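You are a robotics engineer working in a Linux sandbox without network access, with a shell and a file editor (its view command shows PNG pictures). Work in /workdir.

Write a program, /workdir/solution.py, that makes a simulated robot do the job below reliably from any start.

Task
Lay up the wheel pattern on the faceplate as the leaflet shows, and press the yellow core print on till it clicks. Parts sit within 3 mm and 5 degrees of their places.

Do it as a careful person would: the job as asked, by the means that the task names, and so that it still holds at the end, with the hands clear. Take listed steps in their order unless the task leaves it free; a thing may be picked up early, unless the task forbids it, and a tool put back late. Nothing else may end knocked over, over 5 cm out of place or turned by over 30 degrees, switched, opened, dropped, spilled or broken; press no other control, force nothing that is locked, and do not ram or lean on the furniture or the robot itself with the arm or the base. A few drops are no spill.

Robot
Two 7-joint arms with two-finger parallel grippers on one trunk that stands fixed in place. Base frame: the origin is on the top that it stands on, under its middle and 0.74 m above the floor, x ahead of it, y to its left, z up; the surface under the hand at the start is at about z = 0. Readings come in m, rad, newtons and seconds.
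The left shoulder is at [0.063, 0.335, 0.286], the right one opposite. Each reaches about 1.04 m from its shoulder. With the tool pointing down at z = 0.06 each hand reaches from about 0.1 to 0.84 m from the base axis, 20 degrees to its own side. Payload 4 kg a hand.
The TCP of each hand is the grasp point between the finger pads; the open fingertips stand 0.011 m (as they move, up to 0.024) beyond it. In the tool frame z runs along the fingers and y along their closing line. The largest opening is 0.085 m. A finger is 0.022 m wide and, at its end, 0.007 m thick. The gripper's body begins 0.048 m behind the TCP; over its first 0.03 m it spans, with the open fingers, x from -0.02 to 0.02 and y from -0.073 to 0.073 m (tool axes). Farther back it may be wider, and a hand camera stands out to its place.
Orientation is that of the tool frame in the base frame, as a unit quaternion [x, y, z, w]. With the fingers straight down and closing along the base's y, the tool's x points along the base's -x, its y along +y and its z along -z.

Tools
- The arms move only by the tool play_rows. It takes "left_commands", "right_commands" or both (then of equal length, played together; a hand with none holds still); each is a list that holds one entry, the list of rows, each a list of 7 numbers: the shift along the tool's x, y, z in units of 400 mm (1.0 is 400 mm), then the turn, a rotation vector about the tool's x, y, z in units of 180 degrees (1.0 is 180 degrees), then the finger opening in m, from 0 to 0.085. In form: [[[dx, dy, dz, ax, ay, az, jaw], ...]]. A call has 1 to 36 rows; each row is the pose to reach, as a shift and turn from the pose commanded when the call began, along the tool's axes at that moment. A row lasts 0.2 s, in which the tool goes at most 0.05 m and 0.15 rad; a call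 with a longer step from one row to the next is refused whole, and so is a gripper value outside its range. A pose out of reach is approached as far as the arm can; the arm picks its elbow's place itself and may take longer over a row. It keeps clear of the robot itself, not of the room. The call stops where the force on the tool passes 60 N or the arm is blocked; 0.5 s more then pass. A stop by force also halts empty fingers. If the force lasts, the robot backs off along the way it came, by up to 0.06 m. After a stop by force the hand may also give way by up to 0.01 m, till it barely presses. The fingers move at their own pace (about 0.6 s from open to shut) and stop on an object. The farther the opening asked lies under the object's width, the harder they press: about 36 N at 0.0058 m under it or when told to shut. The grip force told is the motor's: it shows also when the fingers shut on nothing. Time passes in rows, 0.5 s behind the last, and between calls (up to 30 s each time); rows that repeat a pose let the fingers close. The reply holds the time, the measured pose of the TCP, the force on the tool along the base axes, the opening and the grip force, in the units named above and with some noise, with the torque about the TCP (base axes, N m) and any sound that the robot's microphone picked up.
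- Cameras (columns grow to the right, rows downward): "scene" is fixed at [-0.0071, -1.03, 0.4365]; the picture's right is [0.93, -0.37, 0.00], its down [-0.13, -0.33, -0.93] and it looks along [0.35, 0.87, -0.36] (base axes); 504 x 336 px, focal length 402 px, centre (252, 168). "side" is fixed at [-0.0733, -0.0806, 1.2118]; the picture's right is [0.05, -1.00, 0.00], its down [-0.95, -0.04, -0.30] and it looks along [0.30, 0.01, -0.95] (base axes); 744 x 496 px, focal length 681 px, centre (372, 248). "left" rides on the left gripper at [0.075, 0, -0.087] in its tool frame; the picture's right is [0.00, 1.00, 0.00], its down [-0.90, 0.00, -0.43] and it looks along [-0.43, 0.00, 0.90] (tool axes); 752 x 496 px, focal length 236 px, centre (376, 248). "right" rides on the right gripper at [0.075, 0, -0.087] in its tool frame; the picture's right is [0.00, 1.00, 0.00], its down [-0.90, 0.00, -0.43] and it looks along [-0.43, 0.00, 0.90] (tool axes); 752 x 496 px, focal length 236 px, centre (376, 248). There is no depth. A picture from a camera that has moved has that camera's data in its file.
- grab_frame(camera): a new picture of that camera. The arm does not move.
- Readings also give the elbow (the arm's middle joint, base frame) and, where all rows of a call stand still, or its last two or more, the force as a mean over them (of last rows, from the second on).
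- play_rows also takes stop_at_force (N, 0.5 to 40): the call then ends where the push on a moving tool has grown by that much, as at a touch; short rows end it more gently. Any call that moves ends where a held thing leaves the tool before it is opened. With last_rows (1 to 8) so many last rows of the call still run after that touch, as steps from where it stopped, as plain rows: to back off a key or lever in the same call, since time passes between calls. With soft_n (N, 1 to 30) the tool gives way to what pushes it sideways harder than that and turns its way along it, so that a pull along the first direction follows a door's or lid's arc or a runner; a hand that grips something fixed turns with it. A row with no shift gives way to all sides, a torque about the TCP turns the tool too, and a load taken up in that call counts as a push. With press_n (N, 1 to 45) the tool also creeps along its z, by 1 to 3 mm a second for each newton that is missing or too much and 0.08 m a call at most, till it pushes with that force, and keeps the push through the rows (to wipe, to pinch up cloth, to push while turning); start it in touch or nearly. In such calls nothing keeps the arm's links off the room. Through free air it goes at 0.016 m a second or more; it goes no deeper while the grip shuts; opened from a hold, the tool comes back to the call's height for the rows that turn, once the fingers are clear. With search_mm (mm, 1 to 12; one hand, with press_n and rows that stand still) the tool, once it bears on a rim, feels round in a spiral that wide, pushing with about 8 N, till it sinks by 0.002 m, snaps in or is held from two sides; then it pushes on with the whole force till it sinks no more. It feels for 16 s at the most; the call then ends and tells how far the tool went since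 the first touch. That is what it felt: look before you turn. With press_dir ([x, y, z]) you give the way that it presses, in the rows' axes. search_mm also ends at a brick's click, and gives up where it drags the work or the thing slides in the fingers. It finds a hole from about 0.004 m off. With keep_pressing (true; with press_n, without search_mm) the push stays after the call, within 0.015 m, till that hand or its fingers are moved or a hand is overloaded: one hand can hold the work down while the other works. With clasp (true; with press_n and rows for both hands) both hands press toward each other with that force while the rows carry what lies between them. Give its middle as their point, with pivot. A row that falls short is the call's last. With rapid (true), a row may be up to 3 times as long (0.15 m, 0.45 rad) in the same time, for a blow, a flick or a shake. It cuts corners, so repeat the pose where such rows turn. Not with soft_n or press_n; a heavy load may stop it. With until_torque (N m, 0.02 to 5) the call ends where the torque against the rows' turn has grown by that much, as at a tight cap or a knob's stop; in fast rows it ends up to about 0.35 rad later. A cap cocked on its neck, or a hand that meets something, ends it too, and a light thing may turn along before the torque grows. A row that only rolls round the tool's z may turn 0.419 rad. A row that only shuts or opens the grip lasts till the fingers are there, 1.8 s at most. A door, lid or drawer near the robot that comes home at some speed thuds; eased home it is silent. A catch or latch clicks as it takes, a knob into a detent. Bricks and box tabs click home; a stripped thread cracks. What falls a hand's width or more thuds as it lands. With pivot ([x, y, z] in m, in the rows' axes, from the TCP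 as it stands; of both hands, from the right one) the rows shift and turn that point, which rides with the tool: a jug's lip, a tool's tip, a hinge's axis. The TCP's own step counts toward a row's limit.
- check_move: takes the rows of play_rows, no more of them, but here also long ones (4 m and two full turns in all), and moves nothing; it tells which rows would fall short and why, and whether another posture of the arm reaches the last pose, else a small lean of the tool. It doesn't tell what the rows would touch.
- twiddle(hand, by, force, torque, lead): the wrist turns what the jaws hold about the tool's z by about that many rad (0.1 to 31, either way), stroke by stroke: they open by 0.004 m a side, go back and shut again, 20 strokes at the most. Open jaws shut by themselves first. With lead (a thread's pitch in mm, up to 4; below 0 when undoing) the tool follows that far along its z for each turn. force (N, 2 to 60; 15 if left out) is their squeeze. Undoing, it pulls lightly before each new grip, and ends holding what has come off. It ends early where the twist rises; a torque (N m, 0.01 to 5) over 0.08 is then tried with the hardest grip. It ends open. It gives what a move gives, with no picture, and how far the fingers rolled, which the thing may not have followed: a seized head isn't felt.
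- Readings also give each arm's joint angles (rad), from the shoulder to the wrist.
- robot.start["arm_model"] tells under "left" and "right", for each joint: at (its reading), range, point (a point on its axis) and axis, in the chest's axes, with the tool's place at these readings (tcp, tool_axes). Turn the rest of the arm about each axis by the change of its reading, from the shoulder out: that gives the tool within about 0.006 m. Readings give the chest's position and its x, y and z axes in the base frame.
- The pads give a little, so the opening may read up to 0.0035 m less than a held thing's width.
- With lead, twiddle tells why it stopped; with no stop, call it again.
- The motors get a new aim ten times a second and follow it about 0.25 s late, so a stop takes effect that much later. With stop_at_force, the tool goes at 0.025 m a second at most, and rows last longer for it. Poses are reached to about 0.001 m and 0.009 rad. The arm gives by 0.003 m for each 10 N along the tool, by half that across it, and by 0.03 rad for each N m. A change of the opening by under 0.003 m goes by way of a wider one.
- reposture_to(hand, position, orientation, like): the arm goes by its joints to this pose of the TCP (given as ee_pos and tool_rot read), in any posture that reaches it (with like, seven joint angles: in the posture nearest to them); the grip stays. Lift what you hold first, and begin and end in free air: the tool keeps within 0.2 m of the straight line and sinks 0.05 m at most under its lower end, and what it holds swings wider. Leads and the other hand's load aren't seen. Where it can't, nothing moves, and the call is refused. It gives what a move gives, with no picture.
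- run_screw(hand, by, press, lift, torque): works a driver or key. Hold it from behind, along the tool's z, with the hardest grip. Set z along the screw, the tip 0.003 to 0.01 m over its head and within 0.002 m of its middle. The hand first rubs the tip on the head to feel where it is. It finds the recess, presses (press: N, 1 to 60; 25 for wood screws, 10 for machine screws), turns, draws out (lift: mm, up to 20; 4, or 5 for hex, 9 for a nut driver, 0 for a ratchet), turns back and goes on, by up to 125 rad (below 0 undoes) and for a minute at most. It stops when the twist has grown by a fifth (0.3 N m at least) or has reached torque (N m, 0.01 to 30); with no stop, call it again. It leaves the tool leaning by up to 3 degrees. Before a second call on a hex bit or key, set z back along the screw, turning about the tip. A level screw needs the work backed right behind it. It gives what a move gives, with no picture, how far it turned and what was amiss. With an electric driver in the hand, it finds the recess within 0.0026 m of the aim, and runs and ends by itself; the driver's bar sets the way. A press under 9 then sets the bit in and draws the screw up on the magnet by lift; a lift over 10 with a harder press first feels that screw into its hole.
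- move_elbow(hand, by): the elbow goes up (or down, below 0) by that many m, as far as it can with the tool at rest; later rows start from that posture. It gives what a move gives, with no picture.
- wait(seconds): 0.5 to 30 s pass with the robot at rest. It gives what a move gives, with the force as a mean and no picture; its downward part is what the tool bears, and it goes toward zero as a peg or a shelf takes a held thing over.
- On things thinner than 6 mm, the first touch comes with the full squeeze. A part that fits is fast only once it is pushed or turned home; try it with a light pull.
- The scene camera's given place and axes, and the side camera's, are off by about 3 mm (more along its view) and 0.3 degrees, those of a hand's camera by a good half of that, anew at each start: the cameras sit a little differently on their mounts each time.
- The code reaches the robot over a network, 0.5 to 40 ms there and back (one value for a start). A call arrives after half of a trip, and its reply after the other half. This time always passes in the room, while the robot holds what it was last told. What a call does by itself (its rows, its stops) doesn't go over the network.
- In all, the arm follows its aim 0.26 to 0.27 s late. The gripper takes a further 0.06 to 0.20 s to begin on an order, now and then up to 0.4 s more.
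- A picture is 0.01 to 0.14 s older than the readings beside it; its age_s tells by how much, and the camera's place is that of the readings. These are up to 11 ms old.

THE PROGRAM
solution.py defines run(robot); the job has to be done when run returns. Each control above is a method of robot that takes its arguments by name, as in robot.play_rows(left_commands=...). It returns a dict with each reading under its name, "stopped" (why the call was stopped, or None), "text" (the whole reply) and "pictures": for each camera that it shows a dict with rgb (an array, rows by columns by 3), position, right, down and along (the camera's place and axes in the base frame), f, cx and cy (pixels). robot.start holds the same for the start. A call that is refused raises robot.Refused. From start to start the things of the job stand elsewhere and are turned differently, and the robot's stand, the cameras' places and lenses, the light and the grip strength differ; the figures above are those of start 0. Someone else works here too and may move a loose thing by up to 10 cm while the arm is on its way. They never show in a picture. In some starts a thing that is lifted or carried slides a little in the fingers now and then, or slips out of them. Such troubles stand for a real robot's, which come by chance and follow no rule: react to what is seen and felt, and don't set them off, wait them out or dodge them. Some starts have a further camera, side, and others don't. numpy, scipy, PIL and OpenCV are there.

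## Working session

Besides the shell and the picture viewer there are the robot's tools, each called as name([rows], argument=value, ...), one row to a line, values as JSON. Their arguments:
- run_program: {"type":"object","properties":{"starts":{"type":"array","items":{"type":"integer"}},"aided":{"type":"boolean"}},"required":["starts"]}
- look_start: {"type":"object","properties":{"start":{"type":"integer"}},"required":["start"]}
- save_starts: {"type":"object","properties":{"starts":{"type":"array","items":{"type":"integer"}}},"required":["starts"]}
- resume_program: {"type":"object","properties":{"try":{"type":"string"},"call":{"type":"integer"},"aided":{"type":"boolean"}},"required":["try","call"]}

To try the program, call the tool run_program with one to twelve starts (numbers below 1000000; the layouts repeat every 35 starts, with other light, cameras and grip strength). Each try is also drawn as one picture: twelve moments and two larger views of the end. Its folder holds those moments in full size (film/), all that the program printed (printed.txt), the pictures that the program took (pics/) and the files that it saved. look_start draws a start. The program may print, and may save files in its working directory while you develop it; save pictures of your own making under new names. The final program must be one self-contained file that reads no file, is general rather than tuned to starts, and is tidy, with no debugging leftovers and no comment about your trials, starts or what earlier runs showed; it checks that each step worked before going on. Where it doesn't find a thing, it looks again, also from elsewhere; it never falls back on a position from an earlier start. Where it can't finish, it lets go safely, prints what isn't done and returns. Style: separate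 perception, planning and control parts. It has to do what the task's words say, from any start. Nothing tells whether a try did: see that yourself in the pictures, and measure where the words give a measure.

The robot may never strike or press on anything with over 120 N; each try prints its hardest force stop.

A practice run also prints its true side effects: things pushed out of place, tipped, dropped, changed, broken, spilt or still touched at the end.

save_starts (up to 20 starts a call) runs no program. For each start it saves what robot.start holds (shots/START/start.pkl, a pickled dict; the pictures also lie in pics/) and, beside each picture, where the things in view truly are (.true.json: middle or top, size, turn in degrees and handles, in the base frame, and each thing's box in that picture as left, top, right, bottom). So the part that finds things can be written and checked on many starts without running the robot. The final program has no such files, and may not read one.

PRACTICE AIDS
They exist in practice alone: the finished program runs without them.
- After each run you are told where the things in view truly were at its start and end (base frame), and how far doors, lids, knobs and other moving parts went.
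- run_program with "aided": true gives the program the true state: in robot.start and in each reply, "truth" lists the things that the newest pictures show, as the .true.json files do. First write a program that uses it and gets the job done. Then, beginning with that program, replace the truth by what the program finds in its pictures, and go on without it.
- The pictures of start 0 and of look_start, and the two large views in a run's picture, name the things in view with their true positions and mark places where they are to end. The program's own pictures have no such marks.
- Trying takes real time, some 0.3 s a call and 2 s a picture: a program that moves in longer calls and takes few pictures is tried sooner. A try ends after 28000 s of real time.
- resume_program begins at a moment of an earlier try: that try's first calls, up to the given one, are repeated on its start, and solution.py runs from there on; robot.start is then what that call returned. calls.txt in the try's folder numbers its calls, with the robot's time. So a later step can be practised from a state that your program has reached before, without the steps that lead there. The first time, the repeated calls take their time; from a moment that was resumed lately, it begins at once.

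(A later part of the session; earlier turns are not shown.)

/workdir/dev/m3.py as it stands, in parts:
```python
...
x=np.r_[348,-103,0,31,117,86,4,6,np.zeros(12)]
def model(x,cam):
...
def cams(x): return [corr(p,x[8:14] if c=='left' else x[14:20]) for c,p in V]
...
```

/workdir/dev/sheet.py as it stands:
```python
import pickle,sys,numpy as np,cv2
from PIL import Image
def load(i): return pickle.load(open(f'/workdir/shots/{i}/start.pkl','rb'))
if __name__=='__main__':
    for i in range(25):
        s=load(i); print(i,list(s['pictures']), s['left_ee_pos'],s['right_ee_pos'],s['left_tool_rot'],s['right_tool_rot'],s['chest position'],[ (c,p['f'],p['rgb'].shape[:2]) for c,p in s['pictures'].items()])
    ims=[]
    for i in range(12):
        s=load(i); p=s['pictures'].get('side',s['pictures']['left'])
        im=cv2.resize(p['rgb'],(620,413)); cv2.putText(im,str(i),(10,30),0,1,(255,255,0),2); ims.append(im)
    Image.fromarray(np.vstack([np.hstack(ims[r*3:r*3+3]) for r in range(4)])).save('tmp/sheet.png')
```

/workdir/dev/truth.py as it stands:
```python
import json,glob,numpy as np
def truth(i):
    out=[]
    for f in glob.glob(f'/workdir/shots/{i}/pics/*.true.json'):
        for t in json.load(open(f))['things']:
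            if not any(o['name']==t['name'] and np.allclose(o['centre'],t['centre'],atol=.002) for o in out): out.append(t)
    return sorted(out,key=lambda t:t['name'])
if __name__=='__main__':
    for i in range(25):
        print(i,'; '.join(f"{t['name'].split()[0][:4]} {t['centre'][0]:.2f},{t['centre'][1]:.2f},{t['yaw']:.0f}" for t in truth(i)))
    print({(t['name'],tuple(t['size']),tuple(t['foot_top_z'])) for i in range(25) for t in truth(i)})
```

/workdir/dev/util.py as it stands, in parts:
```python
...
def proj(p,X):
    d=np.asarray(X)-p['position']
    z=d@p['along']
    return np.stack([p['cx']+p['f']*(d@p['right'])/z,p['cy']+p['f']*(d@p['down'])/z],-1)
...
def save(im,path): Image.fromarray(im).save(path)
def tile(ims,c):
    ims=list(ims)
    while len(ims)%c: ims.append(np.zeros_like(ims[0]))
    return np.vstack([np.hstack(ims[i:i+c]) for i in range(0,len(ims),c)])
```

View /workdir/tmp/a.png

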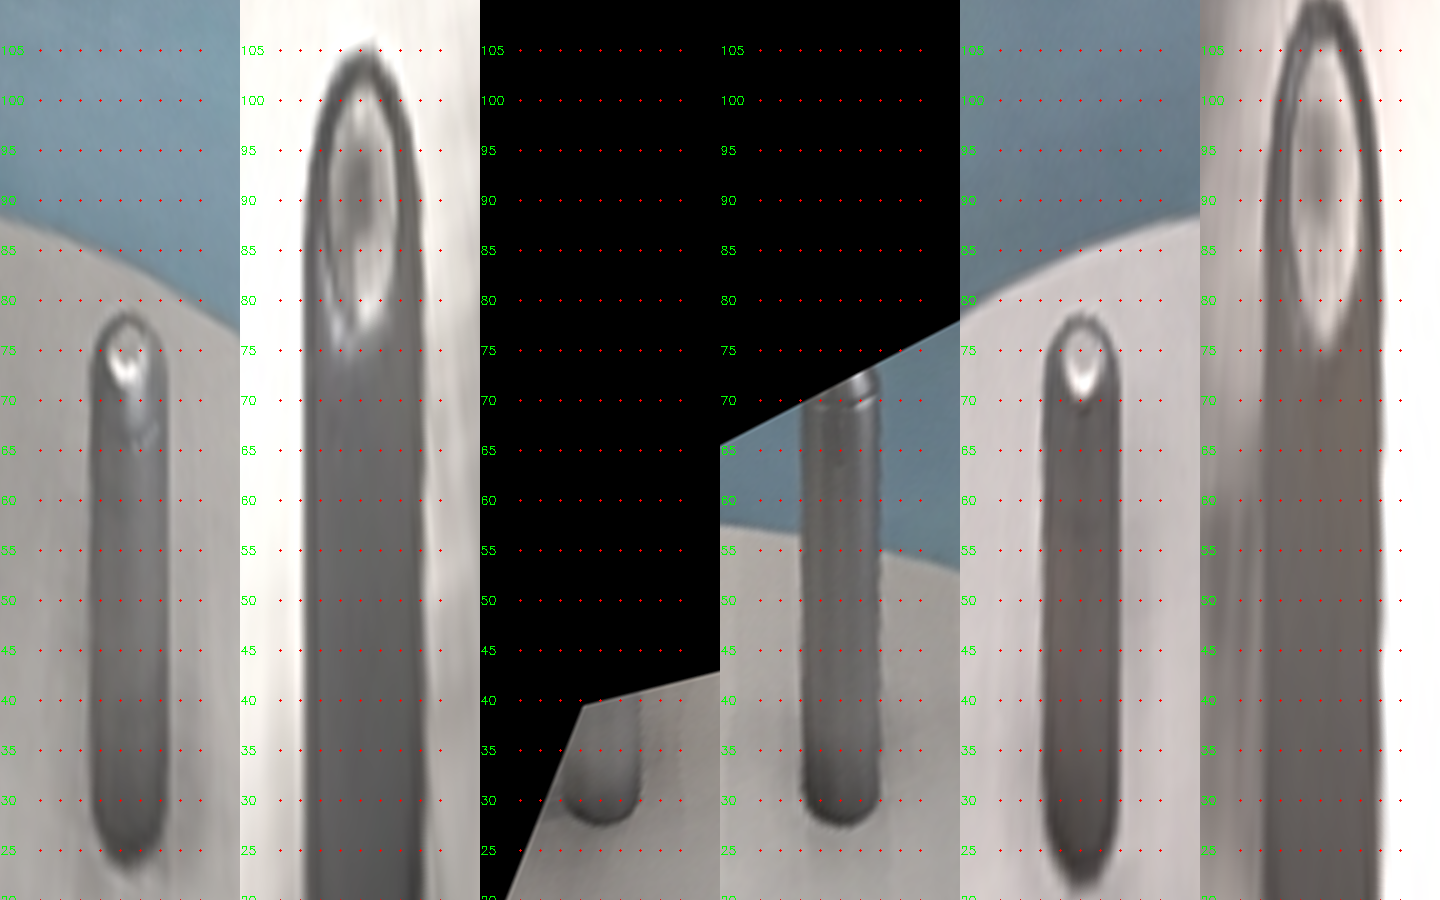

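```bash
cd /workdir; python3 - <<'E'
src=open('dev/m3.py').read().split("print(np.sqrt(np.diag")[0]
exec(src)
def per_view(x):
  for j,((c,p),(o,n,ok)) in enumerate(zip(V,obs)):
    q=cams(x)[j]
    def f(d):
        y=x.copy();y[:4]+=d
        return ((proj(q,model(y,q['position'])[0])-o)*n).sum(1)[ok]
    r=least_squares(f,np.zeros(4),loss='cauchy',f_scale=.3)
    print(c,p['age_s'],np.round(p['position'],3),r.x.round(2),np.median(abs(r.fun)).round(2))
per_view(x)
V0,obs0=V,obs
for hand in('left','right'):
    V=[v for v in V0 if v[0]==hand];obs=[o for o,v in zip(obs0,V0) if v[0]==hand]
    y=least_squares(res2,x).x;print(hand,y);per_view(y)
E
```

```text
[[-0.0003 -0.9029 -0.4298]
 [ 1.     -0.0003 -0.0002]
 [-0.     -0.4298  0.9029]] [ 0.0748  0.0002 -0.0873] [0.0004 0.0004 0.0002]
[ 349.597  -100.2567   -1.2142   30.9982  117.2836   86.1042    3.7855    5.7607] [-0.3608  2.6551 -1.9461 -1.0797  0.8119 -0.0618] [ 1.2703  0.2933 -3.4212 -1.4552 -1.8026 -2.0152] 0.2515721643162655 4330
[ 349.6185 -100.2212   -1.2597   30.9981  117.4162   86.0451    3.8202    5.7719] [-0.2416  2.947  -2.0212 -0.2503  0.5315  0.0595] [ 1.5054  0.2771 -3.7665 -2.3099 -2.8394 -2.3464] 0.21022264176186106 4564
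[ 349.6174 -100.2235   -1.2702   30.9981  117.4187   86.0462    3.8216    5.7738] [-0.2439  2.9536 -2.0258 -0.2272  0.5381  0.0844] [ 1.4899  0.2864 -3.7696 -2.291  -2.7867 -2.3619] 0.21017144284024888 4574
[ 349.6172 -100.2232   -1.2591   30.9981  117.4204   86.0464    3.8219    5.7761] [-0.2465  2.9542 -2.0264 -0.2258  0.5492  0.0904] [ 1.4929  0.2879 -3.7665 -2.2812 -2.7991 -2.3836] 0.20988337842369054 4583
[ 349.6172 -100.2232   -1.2593   30.9981  117.4204   86.0464    3.8219    5.7761] [-0.2465  2.9542 -2.0264 -0.2259  0.5491  0.0906] [ 1.4931  0.2877 -3.7665 -2.282  -2.7998 -2.384 ] 0.2099278413759819 4583
left 0.027 [ 0.313 -0.102  0.247] [-0.18 -0.01 -0.05 -0.04] 0.08
left 0.036 [ 0.347 -0.138  0.247] [-0.3   0.26 -0.07  0.03] 0.12
left 0.023 [ 0.383 -0.102  0.248] [-0.12  0.15 -0.09 -0.33] 0.12
left 0.037 [ 0.372 -0.079  0.212] [-0.13  0.16 -0.07 -0.03] 0.11
left 0.047 [ 0.373 -0.126  0.327] [0.16 0.12 0.1  0.11] 0.11
left 0.023 [ 0.322 -0.128  0.217] [-0.12  0.26  0.1   0.07] 0.1
right 0.047 [ 0.311 -0.103  0.247] [ 0.45 -0.67 -0.17  0.15] 0.15
right 0.023 [ 0.35  -0.068  0.248] [ 0.12 -0.24  0.13  0.02] 0.12
right 0.043 [ 0.382 -0.104  0.248] [ 0.38 -0.53 -0.34  0.04] 0.11
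right 0.024 [ 0.372 -0.129  0.212] [ 0.71 -0.36 -0.14  0.11] 0.14
right 0.043 [ 0.374 -0.079  0.328] [0.41 0.1  0.16 0.2 ] 0.11
right 0.02 [ 0.323 -0.078  0.218] [ 0.09 -0.31 -0.16  0.17] 0.15
right 0.014 [ 0.25  -0.125  0.188] [ 0.    0.04 -0.08 -0.13] 0.17
left 0.02 [0.306 0.1   0.208] [-0.03  0.04 -0.02  0.07] 0.12
left 0.031 [ 0.305 -0.1    0.288] [ 0.15  0.16 -0.09  0.23] 0.09
left 0.015 [ 0.303 -0.101  0.206] [-0.07 -0.04  0.01 -0.03] 0.11
left [ 349.4984 -100.0987   -1.4297   30.9994  117.3404   86.0195    3.8259    5.7698   -0.2039    2.778    -1.9421   -0.7322    0.4496    0.265     0.
    0.        0.        0.        0.        0.    ]
left 0.027 [ 0.313 -0.102  0.247] [-0.09 -0.11 -0.07 -0.02] 0.09
left 0.036 [ 0.347 -0.138  0.247] [-0.22  0.11 -0.1   0.04] 0.12
left 0.023 [ 0.383 -0.102  0.248] [ 0.02 -0.01 -0.11 -0.33] 0.12
left 0.037 [ 0.372 -0.079  0.212] [ 0.04  0.04 -0.1  -0.05] 0.11
left 0.047 [ 0.373 -0.126  0.327] [ 0.25 -0.01  0.06  0.17] 0.11
left 0.023 [ 0.322 -0.128  0.217] [-0.05  0.13  0.06  0.06] 0.1
left 0.02 [0.306 0.1   0.208] [-0.01  0.05 -0.16  0.06] 0.12
left 0.031 [ 0.305 -0.1    0.288] [ 0.27  0.07 -0.13  0.27] 0.09
left 0.015 [ 0.303 -0.101  0.206] [-0.01 -0.13 -0.03 -0.04] 0.11
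right [ 350.0611 -100.6236   -4.3316   30.9991  117.4371   86.1939    3.8653    5.8338   -0.       -0.        0.       -0.        0.       -0.        1.4678
    0.5311   -3.613    -1.5082   -2.5865    1.0908]
right 0.047 [ 0.311 -0.103  0.247] [ 0.16 -0.03 -0.08  0.04] 0.11
right 0.023 [ 0.35  -0.068  0.248] [-0.08 -0.    0.12 -0.07] 0.1
right 0.043 [ 0.382 -0.104  0.248] [-0.2  -0.37 -0.35 -0.06] 0.11
right 0.024 [ 0.372 -0.129  0.212] [ 0.01  0.06 -0.16 -0.05] 0.11
right 0.043 [ 0.374 -0.079  0.328] [0.2  0.17 0.16 0.08] 0.1
right 0.02 [ 0.323 -0.078  0.218] [-0.09  0.07 -0.12  0.03] 0.11
right 0.014 [ 0.25  -0.125  0.188] [-0.04  0.02  0.1   0.03] 0.13
```

```bash
cd /workdir; cat > dev/m4.py <<'E'
import sys;sys.path.insert(0,'dev')
from util import *
from truth import truth
from sheet import load
np.set_printoptions(precision=2,suppress=True,linewidth=200)
S={}
canvas=np.full((900,1500,3),255,np.uint8)
col={'notc':(200,160,60),'maho':(130,50,30),'spok':(0,0,0),'low ':(255,0,0),'tall':(255,0,120),'core':(200,200,0),'leaf':(0,200,0),'tabl':(0,0,255)}
for i in range(25):
    s=load(i)
    if i<12: print(i,np.array(s['left_joint angles']),np.array(s['right_joint angles']))
    for h in('left','right'):
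        p=s['pictures'][h];im=cv2.GaussianBlur(p['rgb'].astype(np.float32),(0,0),0.8)
        g=np.stack(np.meshgrid(np.arange(.1,.55,.01),np.arange(-.5,.5,.01)+s[h+'_ee_pos'][1]*.5,[0]),-1).reshape(-1,3)
        uv=proj(p,g).astype(int);ok=(uv[:,0]>0)&(uv[:,0]<752)&(uv[:,1]>0)&(uv[:,1]<265)
        px=im[uv[ok,1],uv[ok,0]];L=np.log(px+4)
        b=L[:,2]-L[:,0];t=np.median(px[b>np.percentile(b,35)],0)
        S.setdefault('ref',[]).append(t)
        def feat(px):
            L=np.log(px+4)-np.log(t+4);return np.c_[L[:,0]-L[:,1],L[:,1]-L[:,2],L.mean(1)]
        f=feat(px);S.setdefault('tabl',[]).append(f[::10][np.abs(f[::10,:2]).sum(1)<.15])
        for o in truth(i):
            k=o['name'][:4];a=np.radians(o['yaw']);Rz=np.array([[np.cos(a),-np.sin(a)],[np.sin(a),np.cos(a)]])
            if 'segment' in o['name']:
                t_=np.radians([-38,-32,-12,12,32,38]);loc=np.c_[.09*np.cos(t_)-.076,.09*np.sin(t_)];z=.024
            elif 'hub' in o['name']: loc=np.array([[.014,0],[-.014,0],[0,.014],[0,-.014]]);z=o['size'][2]
            elif k=='core': loc=np.array([[.005,0],[-.005,0]]);z=.028
            elif k=='spok': loc=np.array([[.05,0],[-.05,0],[0,.05],[0,-.05],[.02,0],[0,.02]]);z=.012
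            elif k=='leaf': loc=np.c_[np.linspace(-.2,.2,5),np.full(5,-.08)];z=.02
            else: continue
            uv=proj(p,np.c_[loc@Rz.T+o['centre'][:2],np.full(len(loc),z)]).astype(int);ok=(uv[:,0]>0)&(uv[:,0]<752)&(uv[:,1]>0)&(uv[:,1]<275)
            if ok.any(): S.setdefault(k,[]).append(feat(im[uv[ok,1],uv[ok,0]]))
print(np.percentile(S.pop('ref'),[0,10,50,90,100],axis=0))
for k,v in S.items():
    v=np.vstack(v);print(k,len(v),np.percentile(v,[1,10,50,90,99],axis=0).T.tolist().__repr__() and np.percentile(v,[1,10,50,90,99],axis=0).T.reshape(-1))
    for a,b,c in v:
        cv2.circle(canvas,(int(100+a*400),int(780-b*330)),2,col[k],-1)
        cv2.circle(canvas,(int(1000+(a+b)*200),int(450-c*300)),2,col[k],-1)
save(canvas,'tmp/a.png')
ims=[]
for i,c in ((9,'side'),(3,'scene'),(6,'scene'),(1,'scene'),(4,'scene'),(13,'scene')):
    ims.append(cv2.resize(load(i)['pictures'][c]['rgb'],(756,504),interpolation=cv2.INTER_CUBIC))
save(tile(ims,2),'tmp/b.png')
E
python3 dev/m4.py
```

```text
0 [ 0.54  0.44 -0.15  1.04  0.07  1.66  2.47] [ 2.04 -0.71  1.33  1.72  0.69  1.61  2.39]
1 [ 0.73  0.55  0.04  0.86 -0.02  1.73  2.44] [ 0.13  0.27  0.74  1.64 -0.19  1.3  -2.5 ]
2 [-0.03  0.33 -0.64  1.55  0.2   1.33  2.51] [-0.14  0.35 -0.77  1.61  0.25  1.29  2.47]
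3 [ 0.15  0.29 -0.42  1.45  0.12  1.42  2.57] [-0.62  0.59 -1.26  1.58  0.56  1.39  2.44]
4 [-0.05  0.47  0.71  1.33 -0.3   1.45 -2.4 ] [ 0.79  0.35 -0.01  1.39  0.    1.41  2.34]
5 [ 2.04 -0.42  1.33  1.64  0.41  1.61  2.43] [ 0.26  0.17 -0.45  1.51  0.07  1.47  2.43]
6 [ 0.1   0.2   0.52  1.46 -0.1   1.5  -2.72] [ 0.91  0.45  0.05  1.24 -0.02  1.45  2.27]
7 [ 0.    0.23 -0.47  1.63  0.11  1.31  2.65] [-0.2   0.33 -0.86  1.49  0.25  1.44  2.48]
8 [-0.01  0.24 -0.48  1.64  0.12  1.29  2.64] [ 0.41  0.17 -0.28  1.47  0.05  1.5   2.44]
9 [ 0.07  0.41 -0.67  1.44  0.25  1.38  2.4 ] [-0.56  0.51 -1.2   1.43  0.48  1.51  2.52]
10 [ 0.81  0.64  0.07  0.7  -0.04  1.8   2.38] [-0.23  0.13  0.44  1.55 -0.05  1.48 -2.47]
11 [-0.45  0.4  -1.13  1.68  0.37  1.3   2.39] [-0.09  0.35 -0.72  1.59  0.24  1.29  2.47]
[[ 69.73  85.18  90.56]
 [ 75.63  92.97 103.11]
 [ 93.11 112.51 123.99]
 [106.24 130.41 147.17]
 [117.58 140.66 161.39]]
tabl 11921 [-0.03 -0.02  0.    0.03  0.07 -0.02 -0.01  0.    0.02  0.04 -0.39 -0.15 -0.    0.12  0.21]
core 62 [ 0.36  0.4   0.42  0.44  0.45  0.61  0.95  1.24  1.42  1.57 -0.12 -0.04  0.07  0.26  0.39]
leaf 197 [ 0.22  0.22  0.24  0.5   0.63  0.15  0.16  0.18  0.38  0.39 -0.82 -0.62  0.33  0.51  0.6 ]
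low  147 [ 0.51  0.91  1.15  1.31  1.4   0.1   0.15  0.19  0.24  0.28 -0.59 -0.47 -0.27 -0.02  0.28]
maho 820 [ 0.41  0.54  0.63  0.7   0.74  0.17  0.23  0.28  0.33  0.36 -0.58 -0.47 -0.27 -0.01  0.16]
notc 841 [0.25 0.31 0.36 0.37 0.39 0.35 0.39 0.42 0.45 0.47 0.28 0.38 0.49 0.58 0.65]
spok 157 [ 0.13  0.18  0.2   0.21  0.22  0.06  0.09  0.11  0.12  0.13 -0.82 -0.76 -0.67 -0.31 -0.07]
tall 125 [ 0.59  0.78  1.22  1.3   1.33  0.06  0.15  0.18  0.23  0.24 -0.54 -0.42 -0.31  0.16  0.34]
```

View /workdir/tmp/a.png

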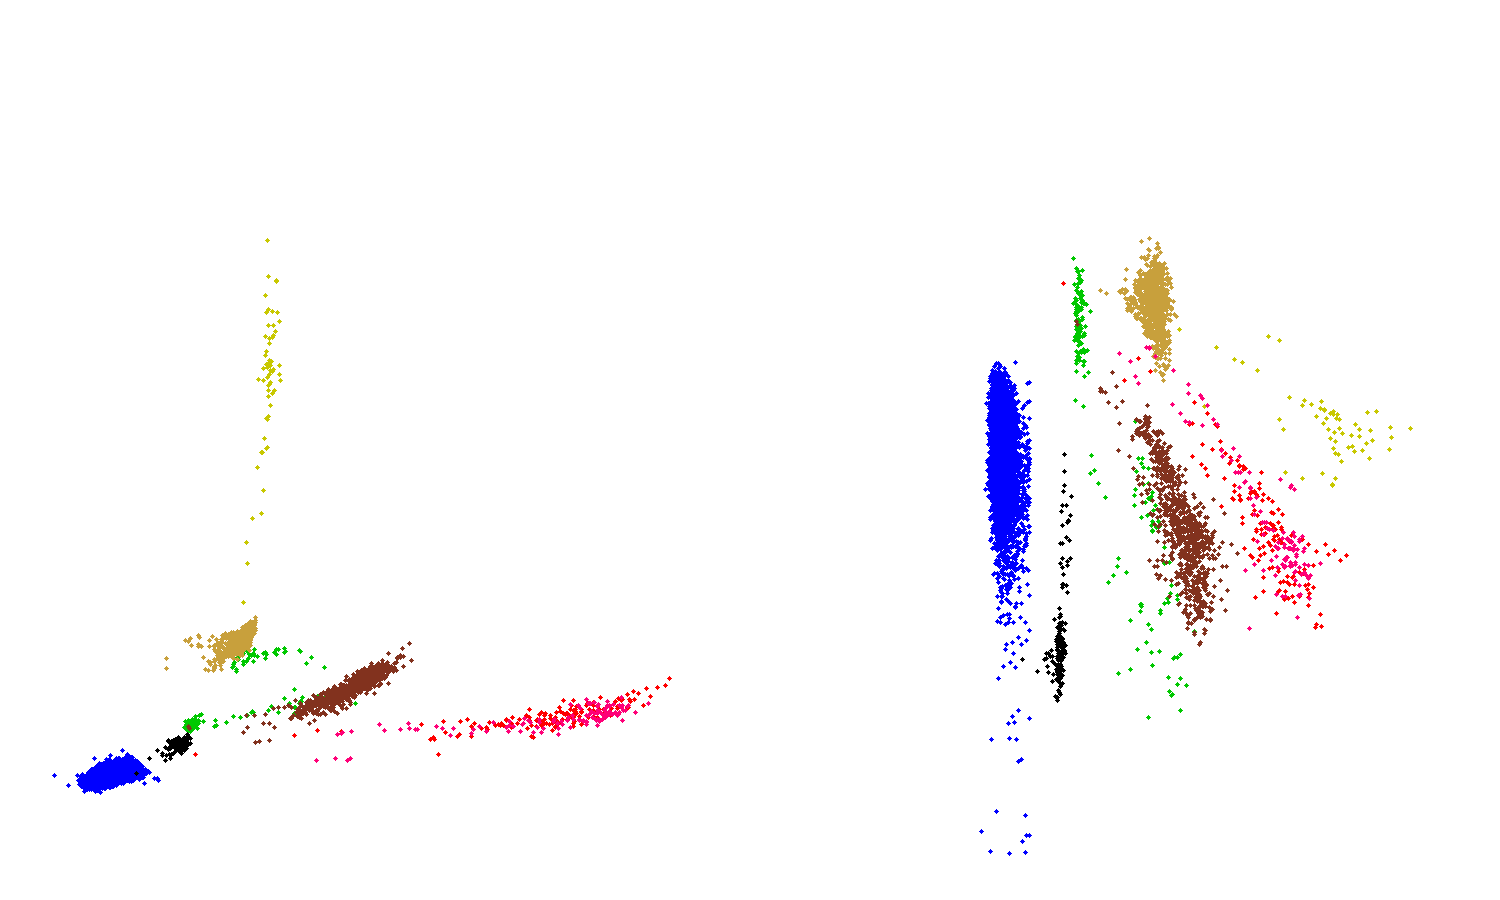

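View /workdir/tmp/b.png

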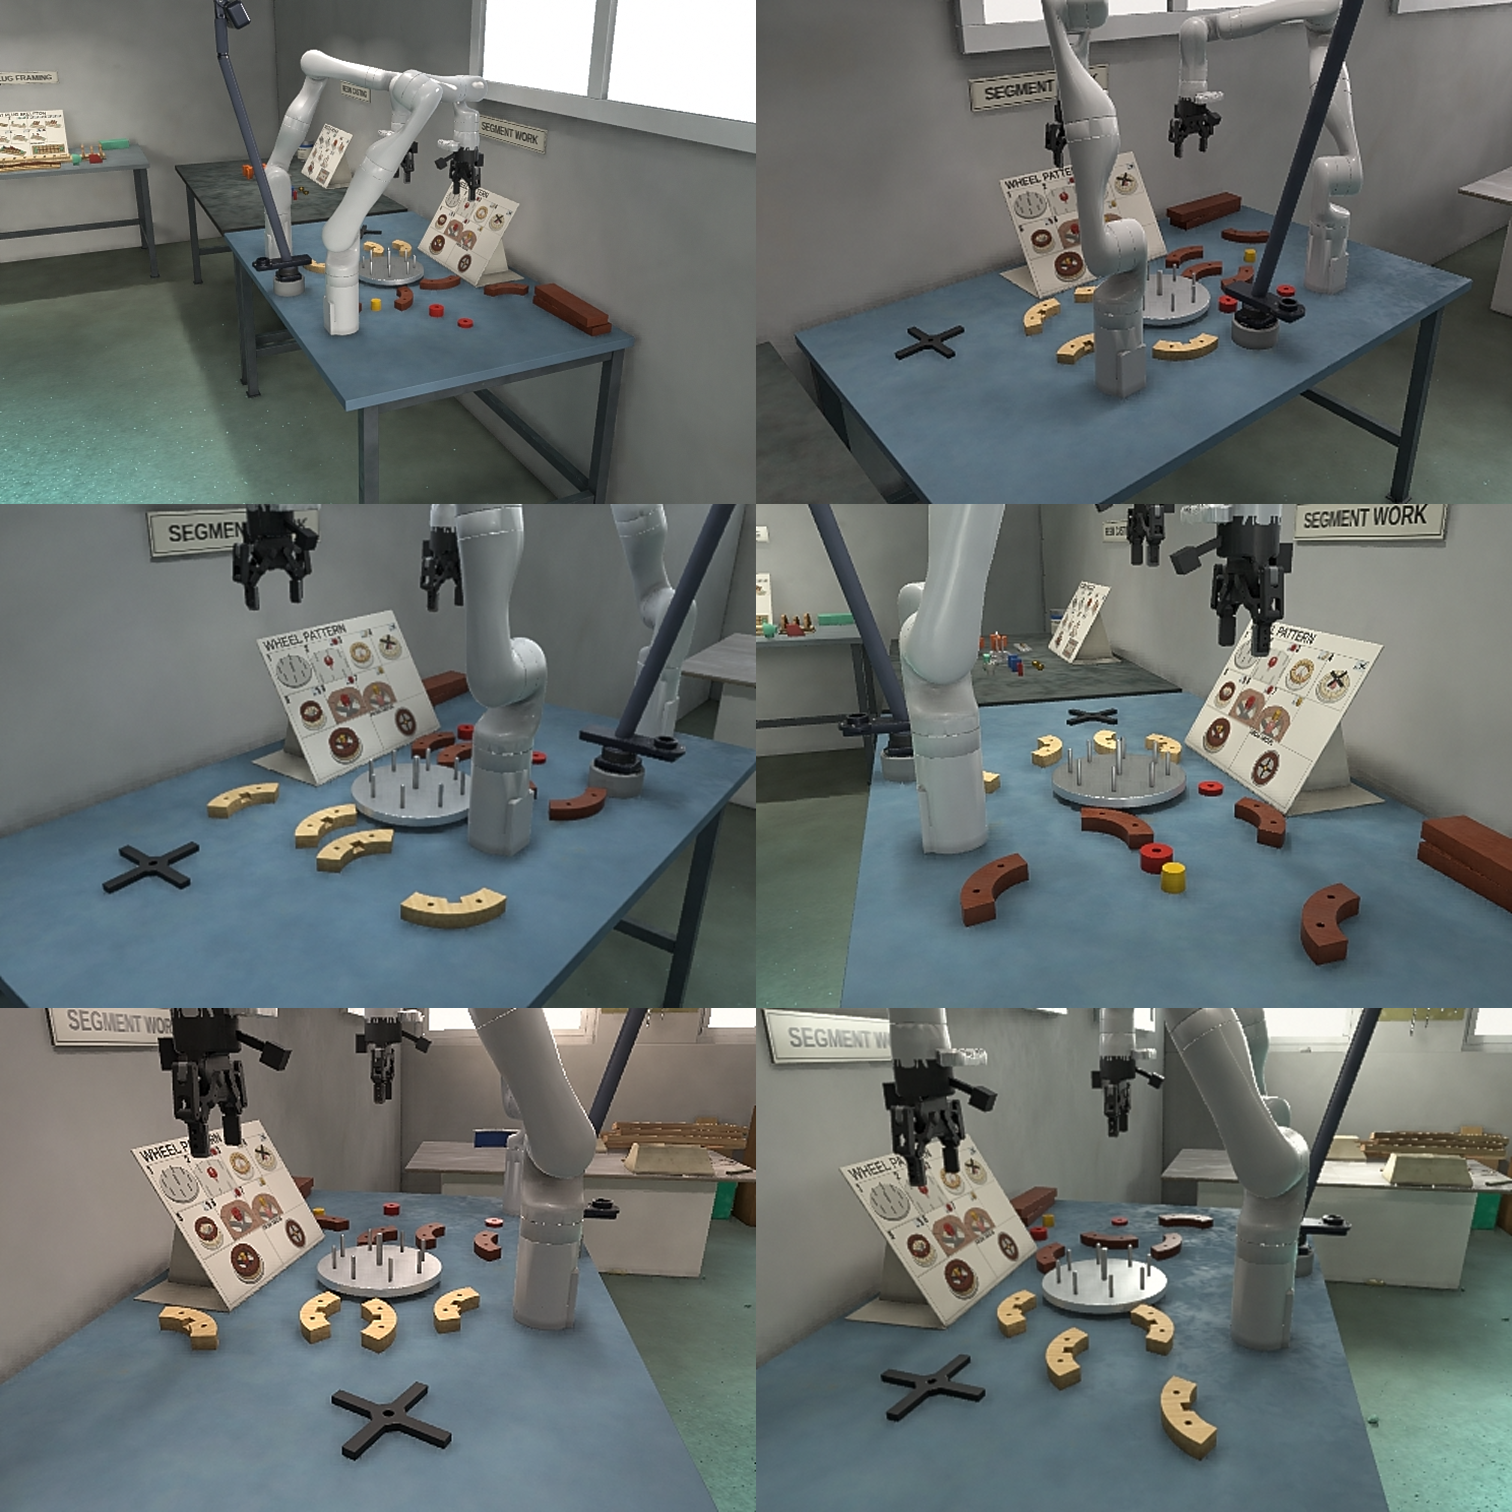

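```bash
cd /workdir; cat > dev/m5.py <<'E'
import sys;sys.path.insert(0,'dev')
from util import *
from truth import truth
from sheet import load
from scipy.spatial.transform import Rotation as R
np.set_printoptions(precision=5,suppress=True,linewidth=200)
log=pickle.load(open('runs/005_start0/log.pkl','rb'))
L=[(c,p,st) for t,c,p,st in log]+[(h,load(i)['pictures'][h],load(i)) for i in range(25) for h in('left','right')]
for h in('left','right'):
    M=[];T=[]
    for cam,p,st in L:
        if cam!=h: continue
        Rt=R.from_quat(st[cam+'_tool_rot']).as_matrix();C=np.c_[p['right'],p['down'],p['along']]
        M.append(Rt.T@C);T.append(Rt.T@(p['position']-st[cam+'_ee_pos']))
    print(np.mean(M,0).ravel(),np.mean(T,0),np.std(T,0))
for t,c,p,st in log:
    im=p['rgb'][:260].reshape(-1,3).astype(float);l=np.log(im+4);m=(l[:,2]-l[:,0]>.2)&(l[:,2]-l[:,1]>0.05)
    q=np.median(l[m],0);print(c[0],np.round([q[0]-q[1],q[1]-q[2],q.mean()],3),end=' ')
def draw(p,pts,k=3):
    im=cv2.resize(p['rgb'],None,fx=k,fy=k,interpolation=cv2.INTER_CUBIC)
    for line in pts:
        cv2.polylines(im,[(proj(p,np.array(line))*k).astype(np.int32)],False,(255,0,0),1)
    return im
def ring(c,r,z): a=np.linspace(0,6.29,30);return np.c_[c[0]+r*np.cos(a),c[1]+r*np.sin(a),z+0*a]
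def box(x0,x1,y0,y1,z): return [[x0,y0,z],[x1,y0,z],[x1,y1,z],[x0,y1,z],[x0,y0,z]]
ims=[]
for i,c,k in((1,'scene',1.8),(3,'scene',1.8),(6,'scene',1.8),(9,'side',1.8/1.476),(0,'side',1.8/1.476),(4,'side',1.8/1.476)):
    l=[t for t in truth(i) if t['name']=='leaflet'][0];a=np.radians(l['yaw']+90);Rz=R.from_euler('z',a).as_matrix()
    card=np.array([[0,-.21,0],[0,.21,0],[.155,.21,.265],[.155,-.21,.265],[0,-.21,0]])-[.0965,0,0]
    pts=[card@Rz.T+[*l['centre'][:2],0],ring((0,0),.048,0),ring((0,0),.048,.05),box(-.115,.075,-.028,.028,.11),[[0,0,.11],[-.2,0,.75]]]+[ring((.06,s*.33),r,z) for s in(1,-1) for r,z in((.048,0),(.048,.15),(.07,.286))]
    ims.append(draw(load(i)['pictures'][c],pts,k)[:604,:907])
save(tile(ims,2),'tmp/a.png')
E
python3 dev/m5.py
```

```text
[-0.00018 -0.90262 -0.43046  1.      -0.00004 -0.00032  0.00027 -0.43046  0.90262] [ 0.07489 -0.00002 -0.08716] [0.00054 0.00054 0.00017]
[-0.00007 -0.90255 -0.43058  1.      -0.00016  0.00017 -0.00023 -0.43059  0.90256] [ 0.07498  0.00007 -0.08734] [0.00035 0.00033 0.00018]
l [-0.154 -0.1    4.636] l [-0.162 -0.093  4.875] l [-0.153 -0.103  4.771] l [-0.159 -0.096  4.839] l [-0.155 -0.099  4.809] l [-0.148 -0.098  4.737] l [-0.157 -0.081  4.85 ] l [-0.152 -0.088  4.934] l [-0.155 -0.087  4.86 ] l [-0.156 -0.08   4.951] l [-0.15  -0.08   4.947] l [-0.155 -0.083  4.91 ] r [-0.182 -0.097  4.654] r [-0.173 -0.098  4.811] r [-0.178 -0.089  4.83 ] r [-0.181 -0.089  4.904] r [-0.181 -0.095  4.767] r [-0.176 -0.089  4.742] r [-0.182 -0.1    4.709] r [-0.182 -0.105  4.811] r [-0.176 -0.097  4.744] 
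```

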